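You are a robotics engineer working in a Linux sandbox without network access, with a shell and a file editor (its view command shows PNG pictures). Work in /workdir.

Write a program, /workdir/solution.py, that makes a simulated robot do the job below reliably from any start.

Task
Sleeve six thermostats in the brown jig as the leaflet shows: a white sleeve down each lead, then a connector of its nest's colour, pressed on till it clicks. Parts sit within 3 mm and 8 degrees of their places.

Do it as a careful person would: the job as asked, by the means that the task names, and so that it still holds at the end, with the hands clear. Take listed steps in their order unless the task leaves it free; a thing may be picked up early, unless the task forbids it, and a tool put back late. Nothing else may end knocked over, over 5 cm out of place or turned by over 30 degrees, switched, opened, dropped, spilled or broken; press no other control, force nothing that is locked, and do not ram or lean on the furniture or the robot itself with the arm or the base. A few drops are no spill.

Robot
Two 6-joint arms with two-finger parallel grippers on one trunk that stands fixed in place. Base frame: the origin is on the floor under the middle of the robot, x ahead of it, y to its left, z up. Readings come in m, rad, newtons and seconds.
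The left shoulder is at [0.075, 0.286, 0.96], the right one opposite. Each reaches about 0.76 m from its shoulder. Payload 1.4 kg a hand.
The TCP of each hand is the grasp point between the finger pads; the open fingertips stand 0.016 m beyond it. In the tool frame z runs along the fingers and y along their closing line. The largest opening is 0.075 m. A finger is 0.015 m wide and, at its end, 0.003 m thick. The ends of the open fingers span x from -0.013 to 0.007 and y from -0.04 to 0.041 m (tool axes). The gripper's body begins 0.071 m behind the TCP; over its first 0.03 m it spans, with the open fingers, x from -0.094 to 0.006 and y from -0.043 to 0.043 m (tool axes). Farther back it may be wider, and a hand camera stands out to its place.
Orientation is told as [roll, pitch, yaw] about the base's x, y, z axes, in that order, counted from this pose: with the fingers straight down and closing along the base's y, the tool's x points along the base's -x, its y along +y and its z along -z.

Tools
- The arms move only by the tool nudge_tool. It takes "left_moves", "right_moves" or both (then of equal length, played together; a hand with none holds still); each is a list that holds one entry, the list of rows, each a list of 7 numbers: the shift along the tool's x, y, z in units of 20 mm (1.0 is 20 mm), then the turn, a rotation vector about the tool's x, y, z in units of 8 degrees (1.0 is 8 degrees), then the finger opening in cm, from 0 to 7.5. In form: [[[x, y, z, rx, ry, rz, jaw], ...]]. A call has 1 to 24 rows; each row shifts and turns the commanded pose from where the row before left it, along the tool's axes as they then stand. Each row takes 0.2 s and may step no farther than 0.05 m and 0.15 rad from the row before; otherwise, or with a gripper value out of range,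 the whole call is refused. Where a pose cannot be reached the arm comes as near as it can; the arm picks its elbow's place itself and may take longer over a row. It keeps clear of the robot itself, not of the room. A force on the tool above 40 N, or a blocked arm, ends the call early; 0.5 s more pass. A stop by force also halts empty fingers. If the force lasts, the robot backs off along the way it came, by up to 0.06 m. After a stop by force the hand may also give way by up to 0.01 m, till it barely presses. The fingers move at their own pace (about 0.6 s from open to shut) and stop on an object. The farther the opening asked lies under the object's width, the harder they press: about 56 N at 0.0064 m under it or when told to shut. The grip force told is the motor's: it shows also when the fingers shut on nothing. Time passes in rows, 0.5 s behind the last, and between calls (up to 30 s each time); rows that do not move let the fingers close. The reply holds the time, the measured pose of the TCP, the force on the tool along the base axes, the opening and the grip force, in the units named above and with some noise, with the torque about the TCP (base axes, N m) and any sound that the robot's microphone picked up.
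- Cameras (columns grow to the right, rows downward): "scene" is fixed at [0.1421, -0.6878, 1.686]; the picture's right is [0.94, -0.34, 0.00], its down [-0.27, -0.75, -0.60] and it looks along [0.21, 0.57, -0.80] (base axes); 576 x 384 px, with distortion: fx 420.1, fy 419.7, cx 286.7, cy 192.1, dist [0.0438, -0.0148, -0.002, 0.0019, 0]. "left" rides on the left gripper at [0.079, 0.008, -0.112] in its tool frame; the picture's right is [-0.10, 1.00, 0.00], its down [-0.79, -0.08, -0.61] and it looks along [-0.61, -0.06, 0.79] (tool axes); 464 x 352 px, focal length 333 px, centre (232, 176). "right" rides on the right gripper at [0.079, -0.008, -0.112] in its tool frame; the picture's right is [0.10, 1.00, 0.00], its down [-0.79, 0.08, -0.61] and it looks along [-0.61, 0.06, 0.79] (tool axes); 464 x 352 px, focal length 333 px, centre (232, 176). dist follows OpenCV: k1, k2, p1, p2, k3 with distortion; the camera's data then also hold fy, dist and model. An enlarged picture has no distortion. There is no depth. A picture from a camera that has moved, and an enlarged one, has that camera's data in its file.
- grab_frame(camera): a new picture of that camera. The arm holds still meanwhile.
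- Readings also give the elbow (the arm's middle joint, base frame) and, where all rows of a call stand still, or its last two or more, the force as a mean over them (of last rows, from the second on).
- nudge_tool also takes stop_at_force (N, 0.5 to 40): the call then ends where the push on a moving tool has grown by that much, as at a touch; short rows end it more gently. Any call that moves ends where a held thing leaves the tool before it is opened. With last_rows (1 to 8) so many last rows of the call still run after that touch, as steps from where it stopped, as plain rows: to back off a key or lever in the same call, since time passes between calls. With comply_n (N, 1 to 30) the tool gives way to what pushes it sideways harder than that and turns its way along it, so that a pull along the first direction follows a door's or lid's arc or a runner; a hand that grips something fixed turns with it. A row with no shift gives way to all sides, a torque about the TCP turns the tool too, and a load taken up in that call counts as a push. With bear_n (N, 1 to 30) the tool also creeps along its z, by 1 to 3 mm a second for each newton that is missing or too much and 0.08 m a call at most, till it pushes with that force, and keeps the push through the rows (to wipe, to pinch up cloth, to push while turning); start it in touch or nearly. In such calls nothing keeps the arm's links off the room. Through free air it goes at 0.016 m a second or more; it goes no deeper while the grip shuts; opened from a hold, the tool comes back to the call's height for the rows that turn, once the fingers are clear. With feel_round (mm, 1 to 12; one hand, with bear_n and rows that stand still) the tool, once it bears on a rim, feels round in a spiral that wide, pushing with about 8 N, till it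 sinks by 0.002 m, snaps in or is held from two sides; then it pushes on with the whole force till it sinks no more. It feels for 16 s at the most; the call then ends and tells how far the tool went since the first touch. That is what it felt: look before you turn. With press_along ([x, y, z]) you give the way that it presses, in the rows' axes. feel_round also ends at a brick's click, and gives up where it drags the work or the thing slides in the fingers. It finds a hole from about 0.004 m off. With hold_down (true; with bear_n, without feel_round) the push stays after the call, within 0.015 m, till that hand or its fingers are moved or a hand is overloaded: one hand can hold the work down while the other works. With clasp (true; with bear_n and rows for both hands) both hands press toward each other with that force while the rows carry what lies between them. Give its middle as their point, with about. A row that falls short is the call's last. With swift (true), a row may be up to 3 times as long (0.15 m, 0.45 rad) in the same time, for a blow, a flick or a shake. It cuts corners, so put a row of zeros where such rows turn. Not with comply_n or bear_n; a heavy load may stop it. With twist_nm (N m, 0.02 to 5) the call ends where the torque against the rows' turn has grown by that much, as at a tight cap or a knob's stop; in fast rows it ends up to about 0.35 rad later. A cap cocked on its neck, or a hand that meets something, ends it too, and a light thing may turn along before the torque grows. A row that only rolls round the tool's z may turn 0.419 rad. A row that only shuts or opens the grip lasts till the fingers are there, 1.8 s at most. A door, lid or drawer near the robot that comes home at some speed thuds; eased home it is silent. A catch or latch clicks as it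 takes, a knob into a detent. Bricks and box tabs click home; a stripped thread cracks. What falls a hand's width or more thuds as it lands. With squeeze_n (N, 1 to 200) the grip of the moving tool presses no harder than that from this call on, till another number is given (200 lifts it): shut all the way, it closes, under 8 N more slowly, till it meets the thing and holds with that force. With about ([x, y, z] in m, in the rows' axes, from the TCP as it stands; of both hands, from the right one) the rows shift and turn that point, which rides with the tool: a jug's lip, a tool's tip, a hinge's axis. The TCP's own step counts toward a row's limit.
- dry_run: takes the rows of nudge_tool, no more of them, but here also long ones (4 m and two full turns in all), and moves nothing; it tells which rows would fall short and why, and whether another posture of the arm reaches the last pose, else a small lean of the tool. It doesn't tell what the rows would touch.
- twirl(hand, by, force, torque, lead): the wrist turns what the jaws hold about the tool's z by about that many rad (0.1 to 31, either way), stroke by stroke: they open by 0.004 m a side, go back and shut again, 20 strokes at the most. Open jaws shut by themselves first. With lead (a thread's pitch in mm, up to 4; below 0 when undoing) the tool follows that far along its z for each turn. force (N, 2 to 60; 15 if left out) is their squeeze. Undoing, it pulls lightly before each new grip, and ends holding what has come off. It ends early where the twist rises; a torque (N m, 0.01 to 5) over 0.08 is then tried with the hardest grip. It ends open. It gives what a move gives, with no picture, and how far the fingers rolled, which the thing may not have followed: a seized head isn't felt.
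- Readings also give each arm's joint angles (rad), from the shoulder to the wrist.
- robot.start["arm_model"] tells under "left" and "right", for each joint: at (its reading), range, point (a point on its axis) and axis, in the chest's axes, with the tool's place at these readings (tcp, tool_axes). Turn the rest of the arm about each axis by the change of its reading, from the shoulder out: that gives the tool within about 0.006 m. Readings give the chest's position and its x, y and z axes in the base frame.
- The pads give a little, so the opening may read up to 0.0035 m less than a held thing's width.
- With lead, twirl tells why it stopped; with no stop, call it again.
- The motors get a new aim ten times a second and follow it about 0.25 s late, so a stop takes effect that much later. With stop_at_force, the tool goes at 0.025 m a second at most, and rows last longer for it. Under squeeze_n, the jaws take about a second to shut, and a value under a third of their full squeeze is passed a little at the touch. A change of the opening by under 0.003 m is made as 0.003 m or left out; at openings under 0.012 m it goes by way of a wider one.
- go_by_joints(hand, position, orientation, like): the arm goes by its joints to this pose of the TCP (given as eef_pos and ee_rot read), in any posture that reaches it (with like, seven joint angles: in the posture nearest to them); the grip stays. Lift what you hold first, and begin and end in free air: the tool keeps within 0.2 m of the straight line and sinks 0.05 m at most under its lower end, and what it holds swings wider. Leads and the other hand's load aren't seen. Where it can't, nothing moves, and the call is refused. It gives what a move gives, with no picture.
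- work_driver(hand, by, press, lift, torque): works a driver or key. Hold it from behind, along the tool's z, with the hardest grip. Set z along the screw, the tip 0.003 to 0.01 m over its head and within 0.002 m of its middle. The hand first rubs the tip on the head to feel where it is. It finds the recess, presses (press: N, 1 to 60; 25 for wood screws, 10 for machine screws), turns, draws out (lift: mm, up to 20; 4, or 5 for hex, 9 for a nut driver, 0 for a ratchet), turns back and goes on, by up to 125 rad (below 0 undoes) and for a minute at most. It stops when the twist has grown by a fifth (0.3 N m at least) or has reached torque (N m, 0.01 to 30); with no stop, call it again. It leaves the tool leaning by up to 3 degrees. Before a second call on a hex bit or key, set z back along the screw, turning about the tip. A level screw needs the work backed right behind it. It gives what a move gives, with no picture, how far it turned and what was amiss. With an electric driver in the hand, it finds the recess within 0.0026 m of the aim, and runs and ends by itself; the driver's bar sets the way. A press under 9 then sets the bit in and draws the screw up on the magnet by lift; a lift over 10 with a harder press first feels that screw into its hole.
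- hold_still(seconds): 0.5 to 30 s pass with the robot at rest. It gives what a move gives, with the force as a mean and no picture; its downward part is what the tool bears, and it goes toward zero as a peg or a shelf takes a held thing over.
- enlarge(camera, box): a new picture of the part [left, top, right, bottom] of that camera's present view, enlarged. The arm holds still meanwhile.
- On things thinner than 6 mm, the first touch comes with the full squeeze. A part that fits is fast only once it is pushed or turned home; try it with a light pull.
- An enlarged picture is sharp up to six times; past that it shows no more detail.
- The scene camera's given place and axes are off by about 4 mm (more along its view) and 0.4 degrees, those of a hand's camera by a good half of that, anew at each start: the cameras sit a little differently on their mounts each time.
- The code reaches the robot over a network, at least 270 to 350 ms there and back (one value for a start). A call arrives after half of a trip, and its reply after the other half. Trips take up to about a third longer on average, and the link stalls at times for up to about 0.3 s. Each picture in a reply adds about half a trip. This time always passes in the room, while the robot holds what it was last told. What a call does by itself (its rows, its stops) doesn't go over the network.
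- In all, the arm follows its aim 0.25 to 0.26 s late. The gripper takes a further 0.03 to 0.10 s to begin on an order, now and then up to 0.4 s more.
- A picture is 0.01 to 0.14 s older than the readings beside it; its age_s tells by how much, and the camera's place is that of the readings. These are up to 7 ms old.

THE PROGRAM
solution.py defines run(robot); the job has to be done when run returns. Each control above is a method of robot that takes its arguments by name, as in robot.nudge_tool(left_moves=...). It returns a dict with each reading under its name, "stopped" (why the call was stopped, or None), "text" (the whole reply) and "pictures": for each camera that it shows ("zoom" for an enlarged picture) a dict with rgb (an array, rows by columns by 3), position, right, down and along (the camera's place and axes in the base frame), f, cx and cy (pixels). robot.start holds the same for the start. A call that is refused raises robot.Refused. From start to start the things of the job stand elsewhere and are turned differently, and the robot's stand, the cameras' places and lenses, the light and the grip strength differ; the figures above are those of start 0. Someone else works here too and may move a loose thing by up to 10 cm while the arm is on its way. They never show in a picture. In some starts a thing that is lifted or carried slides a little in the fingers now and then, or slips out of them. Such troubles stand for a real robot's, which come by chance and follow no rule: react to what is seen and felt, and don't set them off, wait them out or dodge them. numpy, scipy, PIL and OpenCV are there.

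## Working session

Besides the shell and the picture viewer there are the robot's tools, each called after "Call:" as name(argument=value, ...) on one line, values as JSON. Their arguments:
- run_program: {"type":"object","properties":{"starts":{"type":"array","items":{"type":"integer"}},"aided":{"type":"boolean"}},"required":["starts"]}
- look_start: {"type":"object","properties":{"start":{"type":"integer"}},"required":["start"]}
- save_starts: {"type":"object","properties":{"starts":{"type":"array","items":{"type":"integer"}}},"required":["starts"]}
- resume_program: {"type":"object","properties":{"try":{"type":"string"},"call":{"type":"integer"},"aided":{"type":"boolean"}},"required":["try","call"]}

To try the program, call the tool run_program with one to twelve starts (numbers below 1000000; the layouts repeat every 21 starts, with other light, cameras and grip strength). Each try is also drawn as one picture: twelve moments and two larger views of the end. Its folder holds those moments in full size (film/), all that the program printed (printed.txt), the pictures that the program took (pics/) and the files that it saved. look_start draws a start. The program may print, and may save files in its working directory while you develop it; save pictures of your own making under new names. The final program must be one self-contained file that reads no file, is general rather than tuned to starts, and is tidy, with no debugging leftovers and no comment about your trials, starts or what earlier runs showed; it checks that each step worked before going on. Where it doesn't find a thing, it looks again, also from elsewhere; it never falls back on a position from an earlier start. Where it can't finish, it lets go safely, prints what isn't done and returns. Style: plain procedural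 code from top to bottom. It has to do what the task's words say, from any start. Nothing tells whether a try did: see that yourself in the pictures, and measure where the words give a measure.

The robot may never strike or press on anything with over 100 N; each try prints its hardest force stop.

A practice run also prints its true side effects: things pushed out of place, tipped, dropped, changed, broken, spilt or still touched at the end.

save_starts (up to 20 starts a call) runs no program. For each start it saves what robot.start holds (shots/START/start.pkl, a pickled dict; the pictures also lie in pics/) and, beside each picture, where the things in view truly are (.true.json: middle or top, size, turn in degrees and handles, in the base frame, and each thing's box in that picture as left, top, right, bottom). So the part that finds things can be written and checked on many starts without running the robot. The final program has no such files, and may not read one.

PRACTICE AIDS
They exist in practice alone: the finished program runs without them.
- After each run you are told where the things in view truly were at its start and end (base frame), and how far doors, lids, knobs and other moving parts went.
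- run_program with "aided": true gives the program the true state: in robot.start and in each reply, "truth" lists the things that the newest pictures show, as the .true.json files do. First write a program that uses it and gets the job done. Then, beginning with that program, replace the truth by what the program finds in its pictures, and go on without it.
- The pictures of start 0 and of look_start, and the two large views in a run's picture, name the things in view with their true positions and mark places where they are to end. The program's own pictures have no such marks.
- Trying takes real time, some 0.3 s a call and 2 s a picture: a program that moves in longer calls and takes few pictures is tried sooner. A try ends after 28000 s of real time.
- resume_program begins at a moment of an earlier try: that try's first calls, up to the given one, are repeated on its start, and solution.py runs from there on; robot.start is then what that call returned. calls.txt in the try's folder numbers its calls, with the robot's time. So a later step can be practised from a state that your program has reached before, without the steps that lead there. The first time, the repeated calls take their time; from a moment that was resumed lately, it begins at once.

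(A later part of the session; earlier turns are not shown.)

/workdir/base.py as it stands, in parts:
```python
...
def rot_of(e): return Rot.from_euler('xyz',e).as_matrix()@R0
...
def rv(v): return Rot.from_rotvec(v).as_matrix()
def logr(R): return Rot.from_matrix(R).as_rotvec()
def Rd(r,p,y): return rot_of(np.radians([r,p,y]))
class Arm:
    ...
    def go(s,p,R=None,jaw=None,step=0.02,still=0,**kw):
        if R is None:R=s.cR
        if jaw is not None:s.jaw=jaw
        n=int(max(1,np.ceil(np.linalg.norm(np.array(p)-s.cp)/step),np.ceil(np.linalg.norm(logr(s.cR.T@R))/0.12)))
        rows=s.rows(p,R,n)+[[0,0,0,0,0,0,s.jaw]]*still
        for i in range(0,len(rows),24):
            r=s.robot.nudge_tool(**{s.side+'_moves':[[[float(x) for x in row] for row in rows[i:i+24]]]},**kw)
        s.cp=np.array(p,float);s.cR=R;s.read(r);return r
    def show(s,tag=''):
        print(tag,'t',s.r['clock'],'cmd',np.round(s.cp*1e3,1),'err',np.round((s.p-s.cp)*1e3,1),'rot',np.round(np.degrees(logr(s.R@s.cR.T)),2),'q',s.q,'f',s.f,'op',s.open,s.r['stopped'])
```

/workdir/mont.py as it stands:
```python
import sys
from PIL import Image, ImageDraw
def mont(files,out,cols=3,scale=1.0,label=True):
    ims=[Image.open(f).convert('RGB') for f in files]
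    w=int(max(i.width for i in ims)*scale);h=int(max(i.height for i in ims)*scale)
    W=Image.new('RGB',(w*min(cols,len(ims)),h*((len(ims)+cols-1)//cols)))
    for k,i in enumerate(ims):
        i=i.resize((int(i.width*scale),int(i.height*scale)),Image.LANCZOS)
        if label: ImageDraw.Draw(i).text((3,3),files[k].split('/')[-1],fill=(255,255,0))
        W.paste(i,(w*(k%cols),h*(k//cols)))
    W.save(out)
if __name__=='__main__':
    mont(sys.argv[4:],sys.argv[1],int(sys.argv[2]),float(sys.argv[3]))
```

```bash
cd /workdir; d=$(ls -d runs/* | tail -1); cat $d/printed.txt; ls $d/pics | head -20
```

```text
go t 3.9 cmd [ 450. -200.  920.] err [-0.5  0.9  1. ] rot [0.23 0.   0.29] q [0.229 0.712 0.    1.093 1.335 1.567 0.223] f [-7.6 -0.6 -1.3] op 0.0749 None
clock: 3.9
left_eef_pos: [0.3033, 0.139, 1.0109]
left_ee_rot: [-0.007, -0.002, -0.004]
left_contact_force: [0.2, -0.6, 0.7]
left_torque: [-0.01, 0.0, 0.03]
left_opening: 0.0749
left_gripper_force: 0.1
left_joint angles: [0.508, 0.222, 0.0, 1.456, 1.459, 1.564, 0.504]
left_elbow: [0.1281, 0.2619, 1.2168]
right_eef_pos: [0.4495, -0.1991, 0.921]
right_ee_rot: [0.004, 0.0, 0.005]
right_contact_force: [-7.6, -0.6, -1.3]
right_torque: [0.07, -0.03, 0.03]
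right_opening: 0.0749
right_gripper_force: 0.2
right_joint angles: [0.229, 0.712, 0.0, 1.093, 1.335, 1.567, 0.223]
right_elbow: [0.248, -0.256, 1.16]
right joints allow a turn about the tool's z of: [1.745, -2.269]
chest position: [-0.0001, -0.0001, 0.9599]
chest axes: [[1.0, 0.0, 0.0], [0.0, 1.0, 0.0], [0.0, 0.0, 1.0]]
dict_keys(['stopped', 'text', 'clock', 'left_eef_pos', 'left_ee_rot', 'left_contact_force', 'left_torque', 'left_opening', 'left_gripper_force', 'left_joint angles', 'left_elbow', 'right_eef_pos', 'right_ee_rot', 'right_contact_force', 'right_torque', 'right_opening', 'right_gripper_force', 'right_joint angles', 'right_elbow', "right joints allow a turn about the tool's z of", 'chest position', 'chest axes', 'pictures']) 1.4458575248718262
hold t 5.8 cmd [ 450. -200.  920.] err [-0.2  1.   1. ] rot [ 0.23 -0.11  0.29] q [0.229 0.712 0.    1.093 1.335 1.567 0.223] f [-6.1 -1.5 -1.1] op 0.0749 None
hold t 7.6 cmd [ 450. -200.  920.] err [-0.2  1.   1. ] rot [ 0.23 -0.11  0.29] q [0.229 0.712 0.    1.093 1.335 1.567 0.223] f [-4.4 -1.  -1. ] op 0.0749 None
clock: 7.6
left_eef_pos: [0.3032, 0.139, 1.0108]
left_ee_rot: [-0.007, -0.002, -0.004]
left_contact_force: [0.2, -0.3, 0.0]
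left_mean force: [0.66, -0.51, 0.47]
left_torque: [-0.02, 0.01, 0.0]
left_opening: 0.0749
left_gripper_force: 0.0
left_joint angles: [0.508, 0.222, 0.0, 1.456, 1.459, 1.564, 0.504]
left_elbow: [0.1281, 0.2619, 1.2168]
right_eef_pos: [0.4498, -0.199, 0.921]
right_ee_rot: [0.004, -0.002, 0.005]
right_contact_force: [-4.4, -1.0, -1.0]
right_mean force: [-5.23, -1.13, -0.86]
right_torque: [0.05, -0.03, 0.03]
right_opening: 0.0749
right_gripper_force: 0.0
right_joint angles: [0.229, 0.712, 0.0, 1.093, 1.335, 1.567, 0.223]
right_elbow: [0.248, -0.256, 1.16]
chest position: [-0.0001, -0.0001, 0.9599]
chest axes: [[1.0, 0.0, 0.0], [0.0, 1.0, 0.0], [0.0, 0.0, 1.0]]
ax0 t 8.6 cmd [ 451. -200.  920.] err [0.3 1.4 0.5] rot [0.23 0.   0.17] q [0.229 0.723 0.    1.079 1.34  1.567 0.223] f [-6.3 -1.8 -1.8] op 0.0749 None
ax0 t 9.7 cmd [ 452. -200.  920.] err [-0.1  1.2  1. ] rot [0.23 0.   0.17] q [0.227 0.724 0.    1.072 1.344 1.567 0.223] f [-6.6 -0.9 -1.9] op 0.0749 None
ax0 t 10.7 cmd [ 453. -200.  920.] err [-0.2  1.7  0.7] rot [ 0.23 -0.11  0.17] q [0.227 0.728 0.    1.066 1.344 1.567 0.223] f [-6.4 -2.3 -0.9] op 0.0749 None
ax0 t 11.8 cmd [ 454. -200.  920.] err [0.5 1.8 1.3] rot [ 0.23 -0.11  0.17] q [0.227 0.738 0.    1.049 1.354 1.567 0.223] f [-6.9 -0.9 -1.8] op 0.0749 None
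ax0 t 12.8 cmd [ 455. -200.  920.] err [0.3 1.1 0.9] rot [ 0.23 -0.11  0.11] q [0.225 0.742 0.    1.044 1.354 1.567 0.223] f [-6.3  0.  -1.6] op 0.0749 None
ax0 t 13.8 cmd [ 456. -200.  920.] err [0.2 1.6 0.2] rot [ 0.23 -0.11  0.11] q [0.225 0.745 0.    1.038 1.354 1.567 0.223] f [-7.2 -0.7 -1.9] op 0.0749 None
ax0 t 14.9 cmd [ 457. -200.  920.] err [0.  1.1 0.7] rot [ 0.23 -0.11  0.11] q [0.223 0.749 0.    1.03  1.36  1.567 0.223] f [-5.9 -0.8 -1.6] op 0.0749 None
ax0 t 15.9 cmd [ 458. -200.  920.] err [0.2 1.1 0.5] rot [0.23 0.   0.  ] q [0.223 0.756 0.    1.019 1.365 1.567 0.223] f [-9.7 -0.8 -3. ] op 0.0749 None
ax0 t 17.1 cmd [ 457. -200.  920.] err [-0.5  0.3 -0.6] rot [ 0.17  0.23 -0.  ] q [0.222 0.752 0.    1.031 1.361 1.566 0.223] f [8.6 2.  1.2] op 0.0749 None
ax0 t 18.1 cmd [ 456. -200.  920.] err [-0.8  0.3 -1.8] rot [ 0.17  0.4  -0.  ] q [0.223 0.749 0.    1.042 1.356 1.566 0.223] f [5.3 1.  1.3] op 0.0749 None
ax0 t 19.2 cmd [ 455. -200.  920.] err [-0.9  0.5 -1.4] rot [0.17 0.4  0.11] q [0.223 0.744 0.    1.051 1.353 1.566 0.223] f [6.5 1.7 1.6] op 0.0749 None
ax0 t 20.2 cmd [ 454. -200.  920.] err [-1.   0.1 -1. ] rot [ 0.23  0.29 -0.  ] q [0.223 0.737 0.    1.063 1.349 1.566 0.223] f [8.2 3.1 0.9] op 0.0749 None
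ax0 t 21.2 cmd [ 453. -200.  920.] err [-1.2  0.2 -1.2] rot [0.17 0.4  0.11] q [0.225 0.731 0.    1.07  1.346 1.566 0.223] f [6.3 1.6 0.9] op 0.0749 None
ax0 t 22.3 cmd [ 452. -200.  920.] err [-1.2  0.3 -1.1] rot [0.17 0.4  0.11] q [0.225 0.726 0.    1.077 1.344 1.566 0.223] f [6.2 2.2 1.3] op 0.0749 None
ax0 t 23.4 cmd [ 451. -200.  920.] err [-1.3  0.  -1. ] rot [0.17 0.4  0.11] q [0.225 0.721 0.    1.086 1.34  1.566 0.223] f [6.5 0.6 0.6] op 0.0749 None
ax0 t 24.4 cmd [ 450. -200.  920.] err [-1.5 -0.1 -1. ] rot [0.17 0.4  0.11] q [0.225 0.716 0.    1.096 1.337 1.566 0.223] f [7.4 1.3 1.7] op 0.0749 None
ax1 t 25.4 cmd [ 450. -199.  920.] err [-0.8 -0.1 -0.4] rot [0.23 0.29 0.23] q [0.227 0.717 0.    1.091 1.337 1.566 0.223] f [-2.  -1.  -1.9] op 0.0749 None
ax1 t 26.5 cmd [ 450. -198.  920.] err [-1.  -0.6 -0.4] rot [0.23 0.17 0.29] q [0.229 0.717 0.    1.091 1.337 1.566 0.223] f [ 0.6 -0.2  0.3] op 0.0749 None
ax1 t 27.5 cmd [ 450. -197.  920.] err [-0.6 -0.2 -0.2] rot [0.23 0.17 0.29] q [0.23  0.717 0.    1.089 1.337 1.566 0.225] f [-3.1 -1.2 -0.9] op 0.0749 None
ax1 t 28.6 cmd [ 450. -196.  920.] err [-1.  -0.8 -0.1] rot [0.23 0.17 0.29] q [0.232 0.717 0.    1.089 1.337 1.566 0.227] f [-3.5 -1.5 -1.5] op 0.0749 None
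ax1 t 29.6 cmd [ 450. -195.  920.] err [-0.3 -1.2  0.4] rot [0.29 0.   0.29] q [0.234 0.717 0.    1.086 1.337 1.566 0.229] f [-5.4 -2.3 -1.5] op 0.0749 None
ax1 t 30.7 cmd [ 450. -194.  920.] err [ 0.6 -0.2  1. ] rot [ 0.29 -0.17  0.29] q [0.237 0.721 0.    1.079 1.339 1.566 0.232] f [-6.3 -1.9 -0.5] op 0.0749 None
ax1 t 31.7 cmd [ 450. -193.  920.] err [-0.2 -0.6  0.2] rot [0.29 0.   0.29] q [0.239 0.719 0.    1.084 1.337 1.566 0.234] f [2.  0.1 1.6] op 0.0749 None
ax1 t 32.7 cmd [ 450. -192.  920.] err [ 0.4 -0.6  0.7] rot [ 0.29 -0.17  0.34] q [0.241 0.723 0.    1.077 1.339 1.566 0.236] f [ 0.7 -0.5 -0.1] op 0.0749 None
ax1 t 33.9 cmd [ 450. -193.  920.] err [ 0.1 -0.2  0.5] rot [0.29 0.   0.29] q [0.239 0.723 0.    1.077 1.34  1.566 0.236] f [-6.9 -1.4 -2. ] op 0.0749 None
ax1 t 34.9 cmd [ 450. -194.  920.] err [ 0.3 -0.1  0.5] rot [0.29 0.   0.11] q [0.237 0.723 0.    1.079 1.34  1.566 0.236] f [ 2.2 -0.2  0.9] op 0.0749 None
ax1 t 36.0 cmd [ 450. -195.  920.] err [0.1 0.3 0.6] rot [0.29 0.   0.11] q [0.236 0.721 0.    1.079 1.34  1.566 0.236] f [0.5 0.6 0.4] op 0.0749 None
ax1 t 37.0 cmd [ 450. -196.  920.] err [0.  0.3 0. ] rot [ 0.23  0.11 -0.  ] q [0.234 0.721 0.    1.082 1.339 1.566 0.234] f [6.2 1.8 1.1] op 0.0749 None
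ax1 t 38.1 cmd [ 450. -197.  920.] err [-1.2  0.6 -1.4] rot [ 0.17  0.4  -0.12] q [0.232 0.721 0.    1.089 1.337 1.566 0.236] f [4.8 1.9 1.5] op 0.0749 None
ax1 t 39.1 cmd [ 450. -198.  920.] err [-1.   0.8 -1.1] rot [ 0.17  0.4  -0.23] q [0.23  0.721 0.    1.089 1.337 1.566 0.234] f [4.6 1.4 1.4] op 0.0749 None
ax1 t 40.1 cmd [ 450. -199.  920.] err [-0.7  0.  -1.2] rot [ 0.23  0.4  -0.29] q [0.227 0.719 0.    1.091 1.337 1.566 0.232] f [5.4 1.1 1.4] op 0.0749 None
ax1 t 41.2 cmd [ 450. -200.  920.] err [-0.7  0.7 -1.2] rot [ 0.23  0.4  -0.29] q [0.227 0.719 0.    1.091 1.337 1.566 0.232] f [6.1 1.9 0.5] op 0.0749 None
ax2 t 42.2 cmd [ 450. -200.  921.] err [-0.7  0.5 -2. ] rot [ 0.23  0.4  -0.29] q [0.227 0.719 0.    1.091 1.339 1.566 0.232] f [ 2.2  1.3 -0.8] op 0.0749 None
ax2 t 43.3 cmd [ 450. -200.  922.] err [-0.1  0.6 -2.2] rot [ 0.23  0.29 -0.29] q [0.225 0.719 0.    1.086 1.339 1.566 0.23 ] f [ 1.   0.8 -0.2] op 0.0749 None
ax2 t 44.3 cmd [ 450. -200.  923.] err [-0.1  1.1 -2.3] rot [ 0.23  0.23 -0.17] q [0.227 0.719 0.    1.084 1.34  1.566 0.23 ] f [-0.1  0.5 -0.2] op 0.0749 None
ax2 t 45.4 cmd [ 450. -200.  924.] err [ 0.3  0.8 -2.3] rot [ 0.23  0.11 -0.29] q [0.227 0.719 0.    1.08  1.344 1.566 0.23 ] f [ 0.2  0.7 -2.2] op 0.0749 None
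ax2 t 46.4 cmd [ 450. -200.  925.] err [ 0.7  0.7 -2. ] rot [ 0.34 -0.   -0.29] q [0.225 0.719 0.    1.073 1.349 1.566 0.23 ] f [-0.2  0.2 -1.6] op 0.0749 None
ax2 t 47.5 cmd [ 450. -200.  926.] err [ 0.2  0.7 -2.1] rot [ 0.23  0.11 -0.29] q [0.225 0.717 0.    1.073 1.353 1.566 0.23 ] f [ 0.2 -0.5 -2.5] op 0.0749 None
ax2 t 48.6 cmd [ 450. -200.  927.] err [ 1.   1.1 -1.1] rot [ 0.29 -0.12 -0.17] q [0.225 0.717 0.    1.065 1.356 1.566 0.23 ] f [4.4 1.3 0.9] op 0.0749 None
ax2 t 49.6 cmd [ 450. -200.  928.] err [ 0.3  0.7 -1.8] rot [ 0.29 -0.   -0.29] q [0.225 0.717 0.    1.063 1.36  1.566 0.23 ] f [ 0.3  0.2 -1.6] op 0.0749 None
ax2 t 50.7 cmd [ 450. -200.  927.] err [ 0.4  0.7 -0.8] rot [ 0.29 -0.   -0.29] q [0.225 0.717 0.    1.063 1.36  1.566 0.23 ] f [ 0.3 -0.4 -1.6] op 0.0749 None
ax2 t 51.7 cmd [ 450. -200.  926.] err [-0.5  0.2 -1.1] rot [ 0.23  0.23 -0.29] q [0.225 0.716 0.    1.07  1.358 1.566 0.23 ] f [6.  2.  0.9] op 0.0749 None
ax2 t 52.8 cmd [ 450. -200.  925.] err [-0.4  0.7 -0.3] rot [ 0.23  0.23 -0.17] q [0.227 0.717 0.    1.07  1.358 1.566 0.23 ] f [1.  0.  0.5] op 0.0749 None
ax2 t 53.8 cmd [ 450. -200.  924.] err [-1.5  0.1 -1.1] rot [ 0.23  0.4  -0.23] q [0.225 0.716 0.    1.082 1.351 1.566 0.23 ] f [6.2 1.7 0.8] op 0.0749 None
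ax2 t 54.9 cmd [ 450. -200.  923.] err [-1.5  0.1 -0.1] rot [ 0.23  0.4  -0.23] q [0.225 0.716 0.    1.082 1.351 1.566 0.23 ] f [4.8 0.8 1.5] op 0.0749 None
ax2 t 55.9 cmd [ 450. -200.  922.] err [-1.5  0.2 -0.5] rot [ 0.23  0.4  -0.23] q [0.225 0.716 0.    1.087 1.346 1.566 0.229] f [5.6 1.2 0.3] op 0.0749 None
ax2 t 57.0 cmd [ 450. -200.  921.] err [-1.4 -0.3 -0.3] rot [ 0.23  0.4  -0.23] q [0.225 0.716 0.    1.091 1.342 1.566 0.229] f [4.9 1.2 0.4] op 0.0749 None
ax2 t 58.0 cmd [ 450. -200.  920.] err [-1.   0.2  0.8] rot [ 0.23  0.34 -0.17] q [0.225 0.716 0.    1.087 1.342 1.566 0.229] f [-2.8 -0.6 -1.1] op 0.0749 None
23.18050479888916
taken
dict_keys(['stopped', 'text', 'taken', 'pictures'])
right hand would fall short: row 1, 2 (row 1: joint 4 at its end (1 is at the shoulder); short by 0.002 m and 1.274 rad; no clear posture reaches the last pose from here)
dict_keys(['stopped', 'text', 'right hand would fall short', 'pictures'])
clock: 60.1
left_eef_pos: [0.3032, 0.1391, 1.0109]
left_ee_rot: [-0.009, -0.002, -0.004]
left_contact_force: [0.2, -1.1, 0.0]
left_torque: [0.01, -0.01, 0.01]
left_opening: 0.0749
left_gripper_force: 0.0
left_joint angles: [0.508, 0.222, 0.0, 1.456, 1.459, 1.564, 0.504]
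left_elbow: [0.1279, 0.2619, 1.2178]
right_eef_pos: [0.4505, -0.1991, 0.9502]
right_ee_rot: [0.0, -0.005, 0.49]
right_contact_force: [2.0, 1.1, 0.9]
right_torque: [0.02, 0.01, -0.04]
right_opening: 0.0749
right_gripper_force: 0.1
right_joint angles: [0.276, 0.724, 0.0, 0.956, 1.456, 1.569, -0.215]
right_elbow: [0.2469, -0.2471, 1.158]
chest position: [-0.0001, -0.0001, 0.9599]
chest axes: [[1.0, 0.0, 0.0], [0.0, 1.0, 0.0], [0.0, 0.0, 1.0]]
dict_keys(['stopped', 'text', 'clock', 'left_eef_pos', 'left_ee_rot', 'left_contact_force', 'left_torque', 'left_opening', 'left_gripper_force', 'left_joint angles', 'left_elbow', 'right_eef_pos', 'right_ee_rot', 'right_contact_force', 'right_torque', 'right_opening', 'right_gripper_force', 'right_joint angles', 'right_elbow', 'chest position', 'chest axes', 'pictures'])
24.470746755599976
000_left.json
000_left.png
000_right.json
000_right.png
000_scene.json
000_scene.png
062_right.json
062_right.png
```

```bash
cd /workdir; cat > cam.py <<'EOF'
import json, numpy as np, cv2
from PIL import Image, ImageDraw
def load(fn):
    fn=fn.replace('.png','').replace('.json','')
    c=json.load(open(fn+'.json'));c={k:(np.array(v) if isinstance(v,list) else v) for k,v in c.items()}
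    c['rgb']=np.array(Image.open(fn+'.png').convert('RGB'));return c
def ray(c,u,v):
    d=c['along']+(u-c['cx'])/c['f']*c['right']+(v-c['cy'])/c['f']*c['down'];return d/np.linalg.norm(d)
def onz(c,u,v,z):
    d=ray(c,u,v);return c['position']+d*(z-c['position'][2])/d[2]
def proj(c,P):
    d=np.asarray(P)-c['position'];z=d@c['along']
    return np.stack([c['cx']+c['f']*(d@c['right'])/z,c['cy']+c['f']*(d@c['down'])/z],-1)
def ortho(c,x0,x1,y0,y1,z,res):
    X,Y=np.meshgrid(np.arange(x1,x0,-res),np.arange(y1,y0,-res),indexing='ij')
    uv=proj(c,np.stack([X,Y,X*0+z],-1)).astype(np.float32)
    return cv2.remap(c['rgb'],uv[...,0],uv[...,1],cv2.INTER_CUBIC)
EOF
cat base.py > solution.py; cat >> solution.py <<'EOF'
def zoom_at(robot,cam,c,P,z):
    d=np.array(P)-c['position'];u=c['cx']+c['f']*(d@c['right'])/(d@c['along']);v=c['cy']+c['f']*(d@c['down'])/(d@c['along'])
    h,w=c['rgb'].shape[:2];bw,bh=w/z,h/z
    l=min(max(u-bw/2,0),w-bw);t=min(max(v-bh/2,0),h-bh)
    return robot.enlarge(camera=cam,box=[int(l),int(t),int(l+bw),int(t+bh)])
def run(robot):
    np.set_printoptions(linewidth=200,suppress=True)
    a=Arm(robot,'right')
    log=[]
    for p,e in [([0.50,-0.15,0.95],(0,0,0)),([0.50,-0.15,0.88],(0,0,0)),([0.50,-0.15,0.88],(0,-20,20)),([0.50,-0.15,0.88],(0,-40,20)),([0.50,-0.15,0.88],(0,0,70)),([0.50,-0.15,0.88],(0,0,-70)),([0.46,-0.15,0.88],(0,10,0)),([0.48,-0.05,0.90],(0,-10,30)),([0.48,-0.33,0.88],(0,0,0))]:
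        a.go(p,Rd(*e),still=3);a.show()
        r=robot.grab_frame(camera='right');log.append((a.r,r['pictures']['right']))
    a.go([0.50,-0.1,0.95],Rd(0,-45,10),still=3)
    r=robot.grab_frame(camera='right')
    for box in [[0,0,232,176],[232,0,464,176],[116,0,348,176],[116,88,348,264]]:
        robot.enlarge(camera='right',box=box)
    a.go(a.cp,jaw=0,still=3)
    r=robot.grab_frame(camera='right');robot.enlarge(camera='right',box=[174,110,290,198])
    robot.grab_frame(camera='scene')
    pickle.dump(log,open('log.pkl','wb'))
EOF
```

```text
(no output)
```

Call:
run_program(starts=[5])

```text
start 5: the program ran to its end; ended at 45 s after 28 calls; force stops 0; side effects: none; picture: runs/005_start5/film.png
truly, at the start (base frame, m): stiff-lead thermostat middle [0.478, 0.196, 0.787], turned 160.0 degrees; short sleeve middle [0.537, -0.313, 0.777], turned -90.0 degrees; stiff-lead thermostat middle [0.632, 0.037, 0.787], turned 178.0 degrees; short sleeve middle [0.537, -0.355, 0.777], turned -90.0 degrees; stiff-lead thermostat middle [0.585, 0.182, 0.787], turned 124.0 degrees; short sleeve middle [0.537, -0.397, 0.777], turned -90.0 degrees; stiff-lead thermostat middle [0.432, -0.044, 0.787], turned -168.0 degrees; short sleeve middle [0.581, -0.313, 0.777], turned -90.0 degrees; stiff-lead thermostat middle [0.692, 0.234, 0.787], turned -1.0 degrees; short sleeve middle [0.581, -0.355, 0.777], turned -90.0 degrees; stiff-lead thermostat middle [0.402, 0.019, 0.787], turned -120.0 degrees; short sleeve middle [0.581, -0.397, 0.777], turned -90.0 degrees; red connector middle [0.486, -0.074, 0.753], turned -153.0 degrees; blue connector middle [0.369, -0.328, 0.745], turned 162.0 degrees; yellow connector middle [0.508, -0.117,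 0.759], turned 48.0 degrees; blue connector middle [0.503, -0.274, 0.745], turned 178.0 degrees
truly, at the end (base frame, m): stiff-lead thermostat middle [0.478, 0.196, 0.787], turned 160.0 degrees; short sleeve middle [0.537, -0.313, 0.777], turned -90.0 degrees; stiff-lead thermostat middle [0.632, 0.037, 0.787], turned 178.0 degrees; short sleeve middle [0.537, -0.355, 0.777], turned -90.0 degrees; stiff-lead thermostat middle [0.585, 0.182, 0.787], turned 124.0 degrees; short sleeve middle [0.537, -0.397, 0.777], turned -90.0 degrees; stiff-lead thermostat middle [0.432, -0.044, 0.787], turned -168.0 degrees; short sleeve middle [0.581, -0.313, 0.777], turned -90.0 degrees; stiff-lead thermostat middle [0.692, 0.234, 0.787], turned -1.0 degrees; short sleeve middle [0.581, -0.355, 0.777], turned -90.0 degrees; stiff-lead thermostat middle [0.402, 0.019, 0.787], turned -120.0 degrees; short sleeve middle [0.581, -0.397, 0.777], turned -90.0 degrees; red connector middle [0.486, -0.074, 0.753], turned -153.0 degrees; yellow connector middle [0.508, -0.117, 0.759], turned 48.0 degrees; blue connector middle [0.503, -0.274, 0.745], turned 178.0 degrees; yellow connector middle [0.423, -0.244, 0.745], turned -45.0 degrees
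 t 4.1 cmd [ 500. -150.  950.] err [-37.5 -46.9   5.9] rot [ 0.29 -0.23  0.29] q [0.227 0.806 0.    0.789 1.541 1.567 0.222] f [-4.   0.3  0. ] op 0.0749 None
 t 6.9 cmd [ 500. -150.  880.] err [-37.9 -46.5   6.5] rot [0.23 0.12 0.23] q [0.227 0.787 0.    1.101 1.255 1.567 0.223] f [0.7 0.4 1. ] op 0.0749 None
 t 9.8 cmd [ 500. -150.  880.] err [-38.  -48.4   4.3] rot [-0.46 -0.16 -0.75] q [ 0.248  0.442  0.     1.665  0.688  1.548 -0.086] f [ 2.8  0.9 -0.1] op 0.0749 None
 t 12.4 cmd [ 500. -150.  880.] err [-37.9 -48.1   3.7] rot [-0.15  0.02 -0.4 ] q [ 0.23   0.206  0.     2.11   0.131  1.501 -0.089] f [ 2.9  0.3 -1.2] op 0.0749 None
 t 16.3 cmd [ 500. -150.  880.] err [-37.1 -47.    6.2] rot [ 0.35 -0.55 -0.39] q [ 0.332  0.698  0.     1.253  1.178  1.567 -0.883] f [-5.8 -2.5 -0.2] op 0.0749 None
 t 22.5 cmd [ 500. -150.  880.] err [-38.1 -47.1   4.6] rot [ 0.03 -0.23  0.33] q [0.147 0.62  0.    1.391 1.127 1.571 1.365] f [5.8 1.8 0.2] op 0.0749 None
 t 26.6 cmd [ 460. -150.  880.] err [-36.3 -47.    5. ] rot [-0.   -0.6  -0.57] q [0.232 0.789 0.    1.143 1.368 1.531 0.239] f [-3.6 -1.8 -0.5] op 0.0749 None
 t 29.8 cmd [480. -50. 900.] err [-37.7 -46.3   4.4] rot [ 0.04 -0.07 -0.49] q [ 0.49   0.663  0.     1.223  1.077  1.566 -0.024] f [ 2.5  1.8 -1.1] op 0.0749 None
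 t 34.8 cmd [ 480. -330.  880.] err [-36.1 -46.8   5.6] rot [ 0.29 -0.8  -0.11] q [-0.18   0.663  0.     1.312  1.152  1.564 -0.18 ] f [-4.7  1.  -0.8] op 0.0749 None
```

```bash
cd /workdir; d=$(ls -d runs/* | tail -1); ls $d $d/pics | grep -v json | tr '\n' ' '; python3 mont.py pics/a.png 4 1 $(ls $d/pics/*.png | tail -16)
```

```text
runs/005_start5: calls.txt film film.png log.pkl pics printed.txt solution.py  runs/005_start5/pics: 000_left.png 000_right.png 000_scene.png 002_right.png 005_right.png 007_right.png 010_right.png 012_right.png 015_right.png 017_right.png 020_right.png 022_right.png 025_right.png 026_zoom.png 028_zoom.png 029_zoom.png 030_zoom.png 032_right.png 033_zoom.png 034_scene.png 
```

View /workdir/pics/a.png

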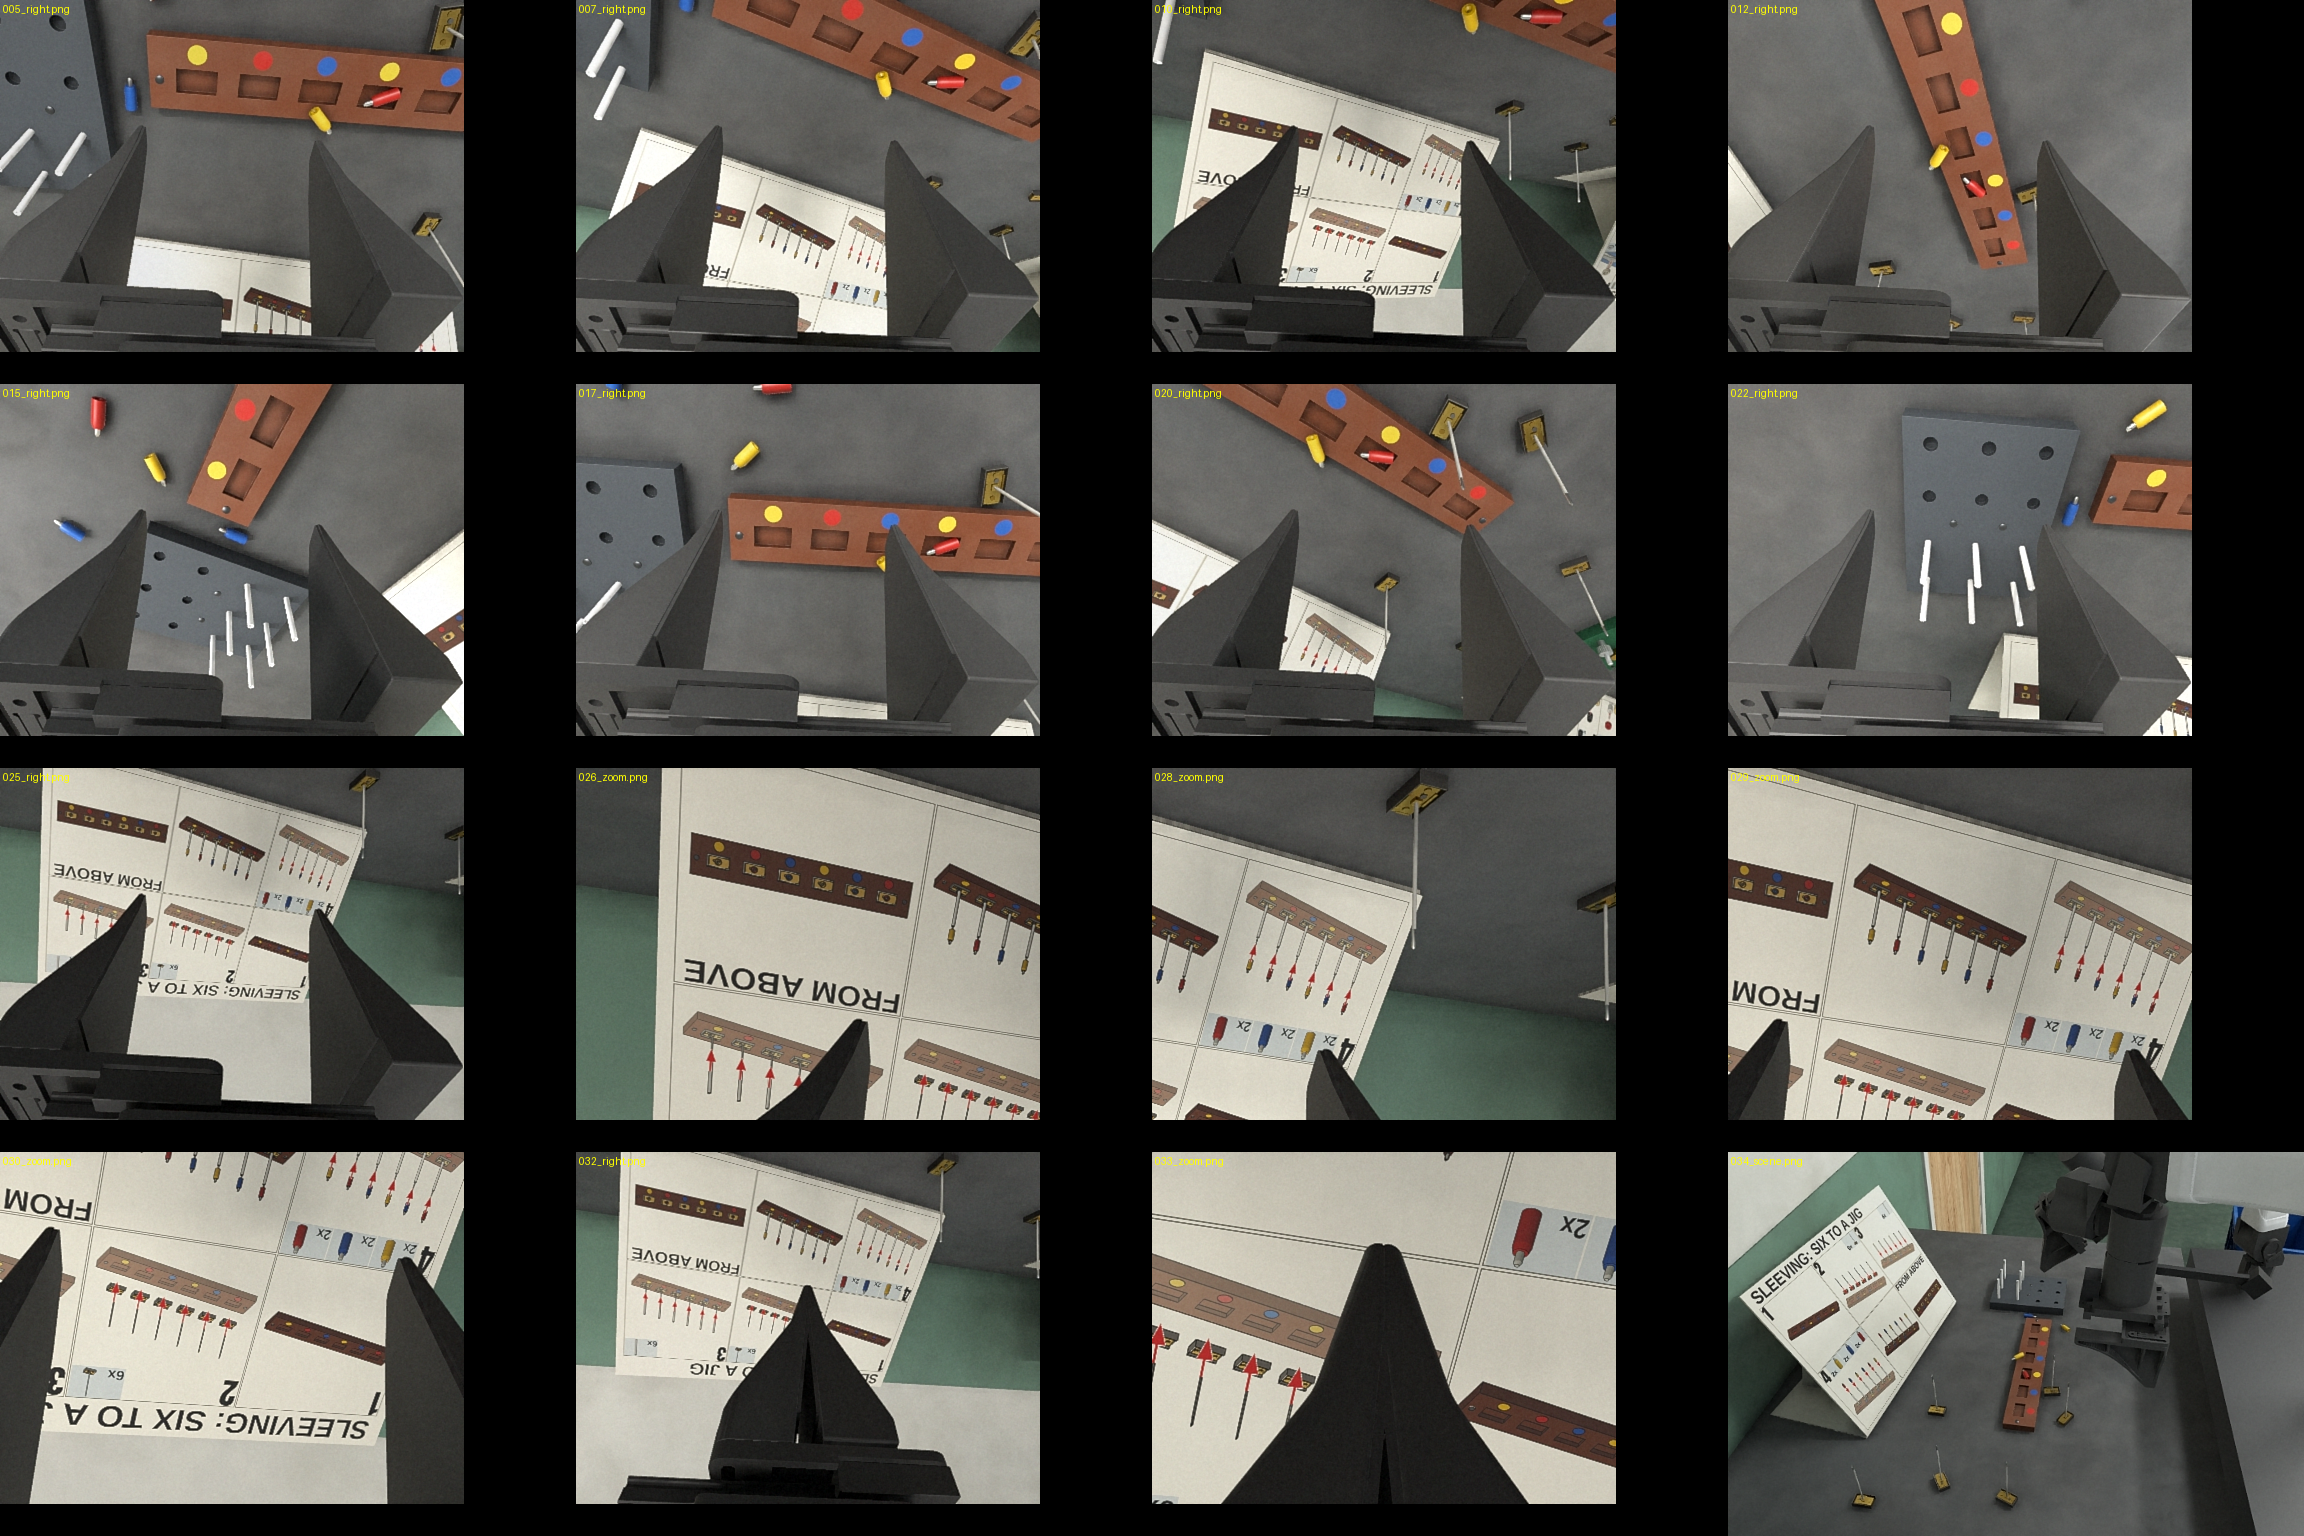

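```bash
cd /workdir; cat > t1.py <<'EOF'
from cam import *
c=load('runs/003_start5/pics/007_zoom')
o=ortho(c,0.44,0.54,-0.29,0.07,0.754,0.00025)
c2=load('runs/003_start5/pics/008_zoom')
o2=ortho(c2,0.40,0.62,-0.45,-0.09,0.758,0.00025)
im=Image.fromarray(np.vstack([o,o2]));im.save('pics/a.png');print(o.shape,o2.shape)
EOF
python3 t1.py
```

```text
(401, 1440, 3) (880, 1440, 3)
```

View /workdir/pics/a.png

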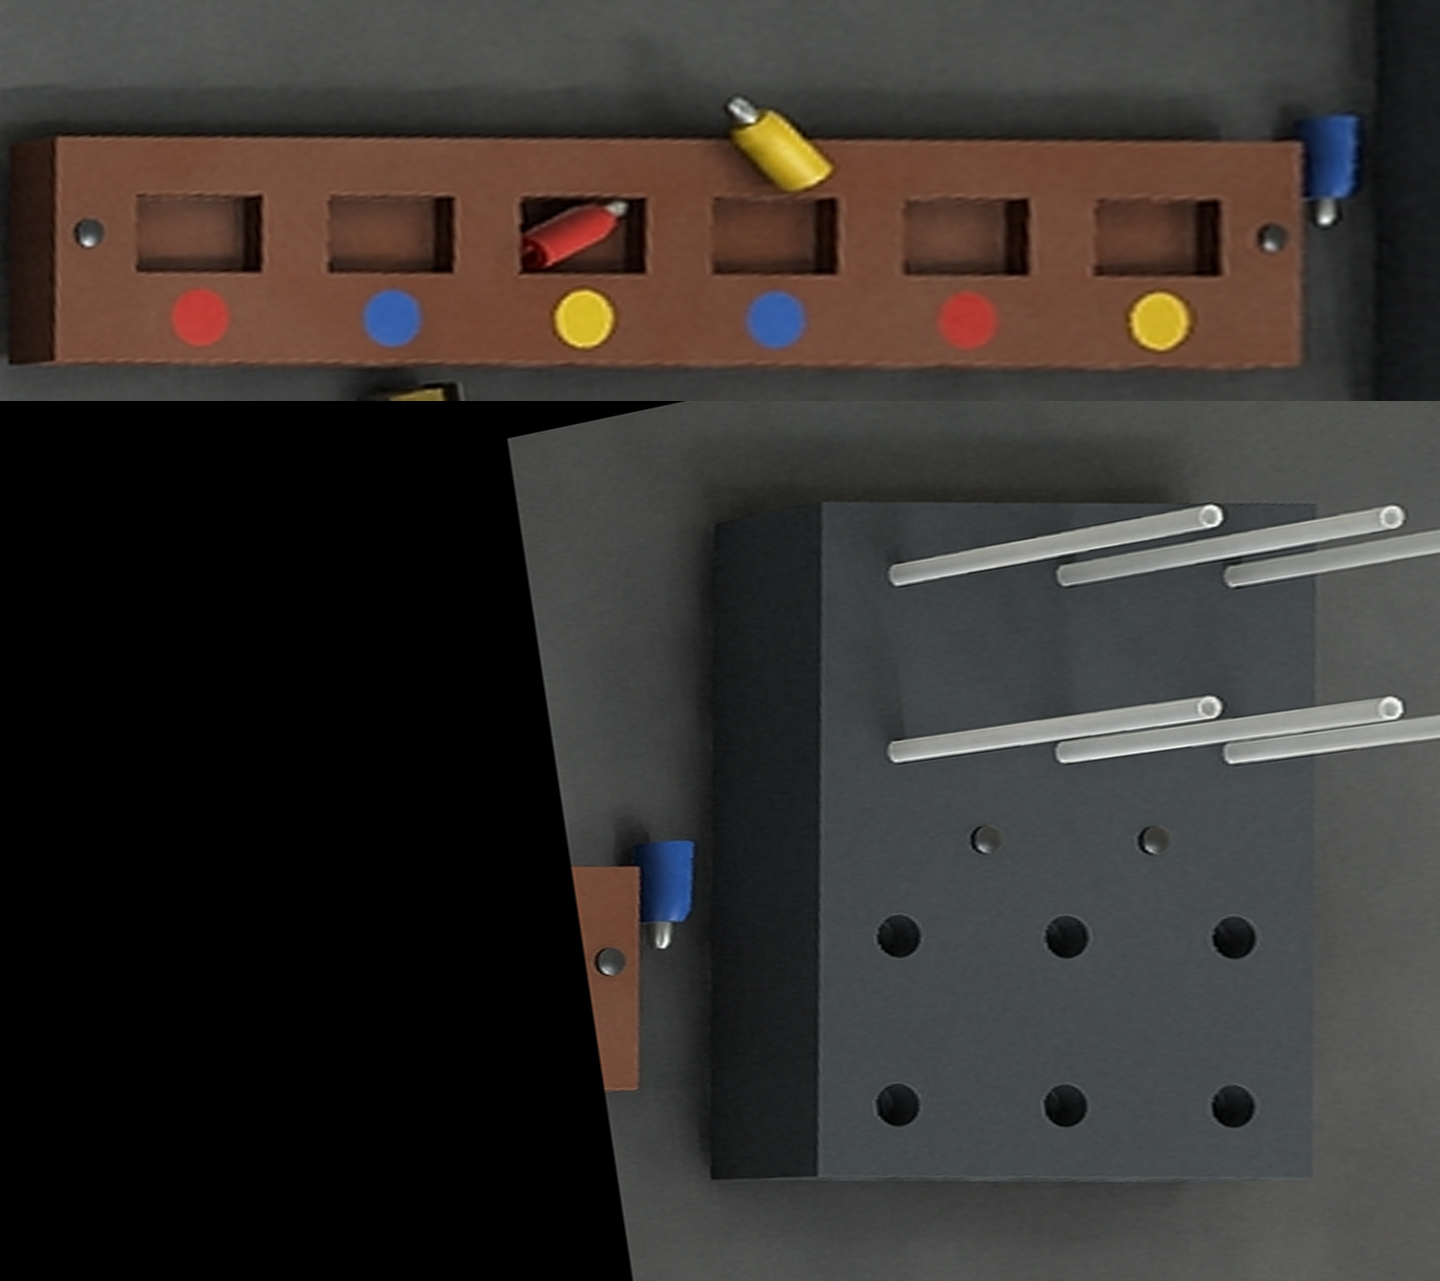

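```bash
cd /workdir; cat > t2.py <<'EOF'
from cam import *
from base import *
import glob,sys
from scipy import ndimage as ndi
np.set_printoptions(linewidth=200,suppress=True,precision=2)
def jig_edges():
    P=[];T=[]
    def seg(a,b,n):
        a=np.array(a,float);b=np.array(b,float)
        for t in np.linspace(0.1,0.9,n):P.append(a+(b-a)*t);T.append((b-a)/np.linalg.norm(b-a))
    def rect(x0,x1,y0,y1,n,m,z=0):
        seg([x0,y0,z],[x1,y0,z],n);seg([x0,y1,z],[x1,y1,z],n);seg([x0,y0,z],[x0,y1,z],m);seg([x1,y0,z],[x1,y1,z],m)
    rect(-32,24,-156,156,8,50)
    for i in range(6):
        y=(i-2.5)*48
        rect(-9.6,9.6,y-15.6,y+15.6,5,7)
        for a in np.arange(16)*np.pi/8:
            P.append([-21+7*np.cos(a),y+7*np.sin(a),0]);T.append([-np.sin(a),np.cos(a),0])
    return np.array(P)/1e3,np.array(T)
def holder_edges():
    P=[];T=[]
    for x in (0.449,0.491):
        for y in (-0.313,-0.355,-0.397):
            for a in np.arange(16)*np.pi/8:
                P.append([x+0.0053*np.cos(a),y+0.0053*np.sin(a),0.76]);T.append([-np.sin(a),np.cos(a),0])
    return np.array(P),np.array(T)
def moved(c,x):
    R=rv(x[3:]);o=dict(c)
    for k in('right','down','along'):o[k]=R@c[k]
    o['position']=c['position']+x[:3];return o
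def refine(c,P,T,ranges=(12,8,5,3,2,2)):
    img=cv2.GaussianBlur(c['rgb'].astype(np.float32),(0,0),0.7);h,w=img.shape[:2]
    for rg in ranges:
        uv=proj(c,P);t=proj(c,P+T*1e-4)-uv;n=np.stack([-t[:,1],t[:,0]],1);n/=np.linalg.norm(n,axis=1)[:,None]
        s=np.arange(-rg-1,rg+1.01,0.25)
        S=(uv[:,None]+n[:,None]*s[None,:,None]-0.5).astype(np.float32)
        pr=cv2.remap(img,S[...,0],S[...,1],cv2.INTER_LINEAR)
        g=np.linalg.norm(pr[:,8:]-pr[:,:-8],axis=2);k=g.argmax(1);d=s[4:-4][k];m=g.max(1)
        ok=(uv[:,0]>3)&(uv[:,0]<w-3)&(uv[:,1]>3)&(uv[:,1]<h-3)&(m>15)
        J=np.stack([((proj(moved(c,np.eye(6)[i]*1e-5),P)-uv)*n).sum(1)/1e-5 for i in range(6)],1)
        x=np.zeros(6)
        for it in range(8):
            r=d-J@x;W=ok/(1+(r/(rg/4))**2)**2
            x=np.linalg.solve((J.T*W)@J+np.diag([1e3]*3+[10]*3),(J.T*W)@d)
        c=moved(c,x)
    r=(d-J@x)[ok]
    return c,np.median(abs(r)),(abs(r)<0.7).sum(),ok.sum()
def dots(c):
    a=c['rgb'].astype(float);r,g,b=a[...,0],a[...,1],a[...,2];out=[]
    for nm,m in (('r',(r>150)&(r>2.3*g)),('b',(b>r+50)),('y',(r>150)&(g>140)&(b<g-70))):
        n,l,st,ce=cv2.connectedComponentsWithStats(m.astype(np.uint8))
        out+=[(nm,ce[i]+0.5) for i in range(1,n) if st[i,4]>40]
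    return out
if __name__=='__main__':
    d=sys.argv[1];log=pickle.load(open(d+'/log.pkl','rb'))
    P,T=jig_edges();P+=[0.485,-0.1,0.754]
    D=np.array([[0.485-0.021,-0.1+(2.5-i)*0.048,0.754] for i in range(6)])
    for r,c0 in log:
        ds=dots(c0);uv=proj(c0,D);best=(0,None)
        for i in range(6):
            for nm,p in ds:
                if nm!='rbybry'[i] or np.linalg.norm(p-uv[i])>50:continue
                sc=sum(max([0]+[np.exp(-np.sum((q-uv[j]-p+uv[i])**2)/100) for n2,q in ds if n2=='rbybry'[j]]) for j in range(6))
                if sc>best[0]:best=(sc,np.cross(ray(c0,*p),ray(c0,*uv[i])))
        if best[0]<1.2:print('-');continue
        c,med,ninl,n=refine(moved(c0,np.r_[0,0,0,best[1]]),P,T)
        A0=np.stack([c0[k] for k in('right','down','along')],1);A=np.stack([c[k] for k in('right','down','along')],1);dR=A@A0.T
        p=np.array(r['right_eef_pos']);R=rot_of(r['right_ee_rot']);pt=c['position']+dR@(p-c0['position'])
        print(np.degrees(r['right_ee_rot']).round(),p*1e3,'dcam',(c['position']-c0['position'])*1e3,'dtcp',(pt-p)*1e3,'rot base',np.degrees(logr(dR)),'tool',R.T@np.degrees(logr(dR)),round(med,2),ninl,n)
EOF
python3 t2.py runs/005_start5
```

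```text
[ 0. -0.  0.] [ 462.5 -196.9  955.9] dcam [-2.62  1.28 -0.78] dtcp [-0.49  0.8   0.74] rot base [ 0.27 -1.05 -0.71] tool [-0.26 -1.05  0.71] 0.24 313 329
[0. 0. 0.] [ 462.1 -196.5  886.5] dcam [-3.08  1.17 -0.83] dtcp [-0.94  0.61  0.69] rot base [ 0.21 -1.06 -0.69] tool [-0.21 -1.07  0.68] 0.24 275 292
[ -1. -20.  19.] [ 462.  -198.4  884.3] dcam [-3.46 -0.16 -1.05] dtcp [-1.53 -1.16  1.07] rot base [ 0.36 -1.   -0.8 ] tool [ 0.27 -1.05  0.77] 0.24 241 262
[ -0. -40.  20.] [ 462.1 -198.1  883.7] dcam [-3.82  1.58  0.41] dtcp [-2.98  0.7   2.27] rot base [ 0.4  -0.69 -0.51] tool [ 0.22 -0.79  0.49] 0.25 83 95
[-0. -1. 70.] [ 462.9 -197.   886.2] dcam [-6.41 -1.19 -0.78] dtcp [-2.44 -0.94  0.25] rot base [ 0.31 -1.46 -0.85] tool [ 1.27 -0.8   0.85] 0.25 311 348
[  0.  -0. -70.] [ 461.9 -197.1  884.6] dcam [-1.98  5.3  -2.17] dtcp [ 0.06  3.3  -0.18] rot base [-0.81 -1.49 -0.66] tool [-1.12 -1.28  0.66] 0.23 118 119
[ 0.  9. -1.] [ 423.7 -197.   885. ] dcam [-2.29  1.3  -1.54] dtcp [0.88 0.41 0.03] rot base [ 0.05 -1.44 -0.91] tool [-0.21 -1.44  0.89] 0.24 267 293
[  0. -10.  30.] [442.3 -96.3 904.4] dcam [-4.59  0.78 -2.53] dtcp [-2.43  0.76 -0.63] rot base [ 0.47 -0.99 -0.55] tool [ 0.18 -1.1   0.53] 0.21 234 252
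-
```

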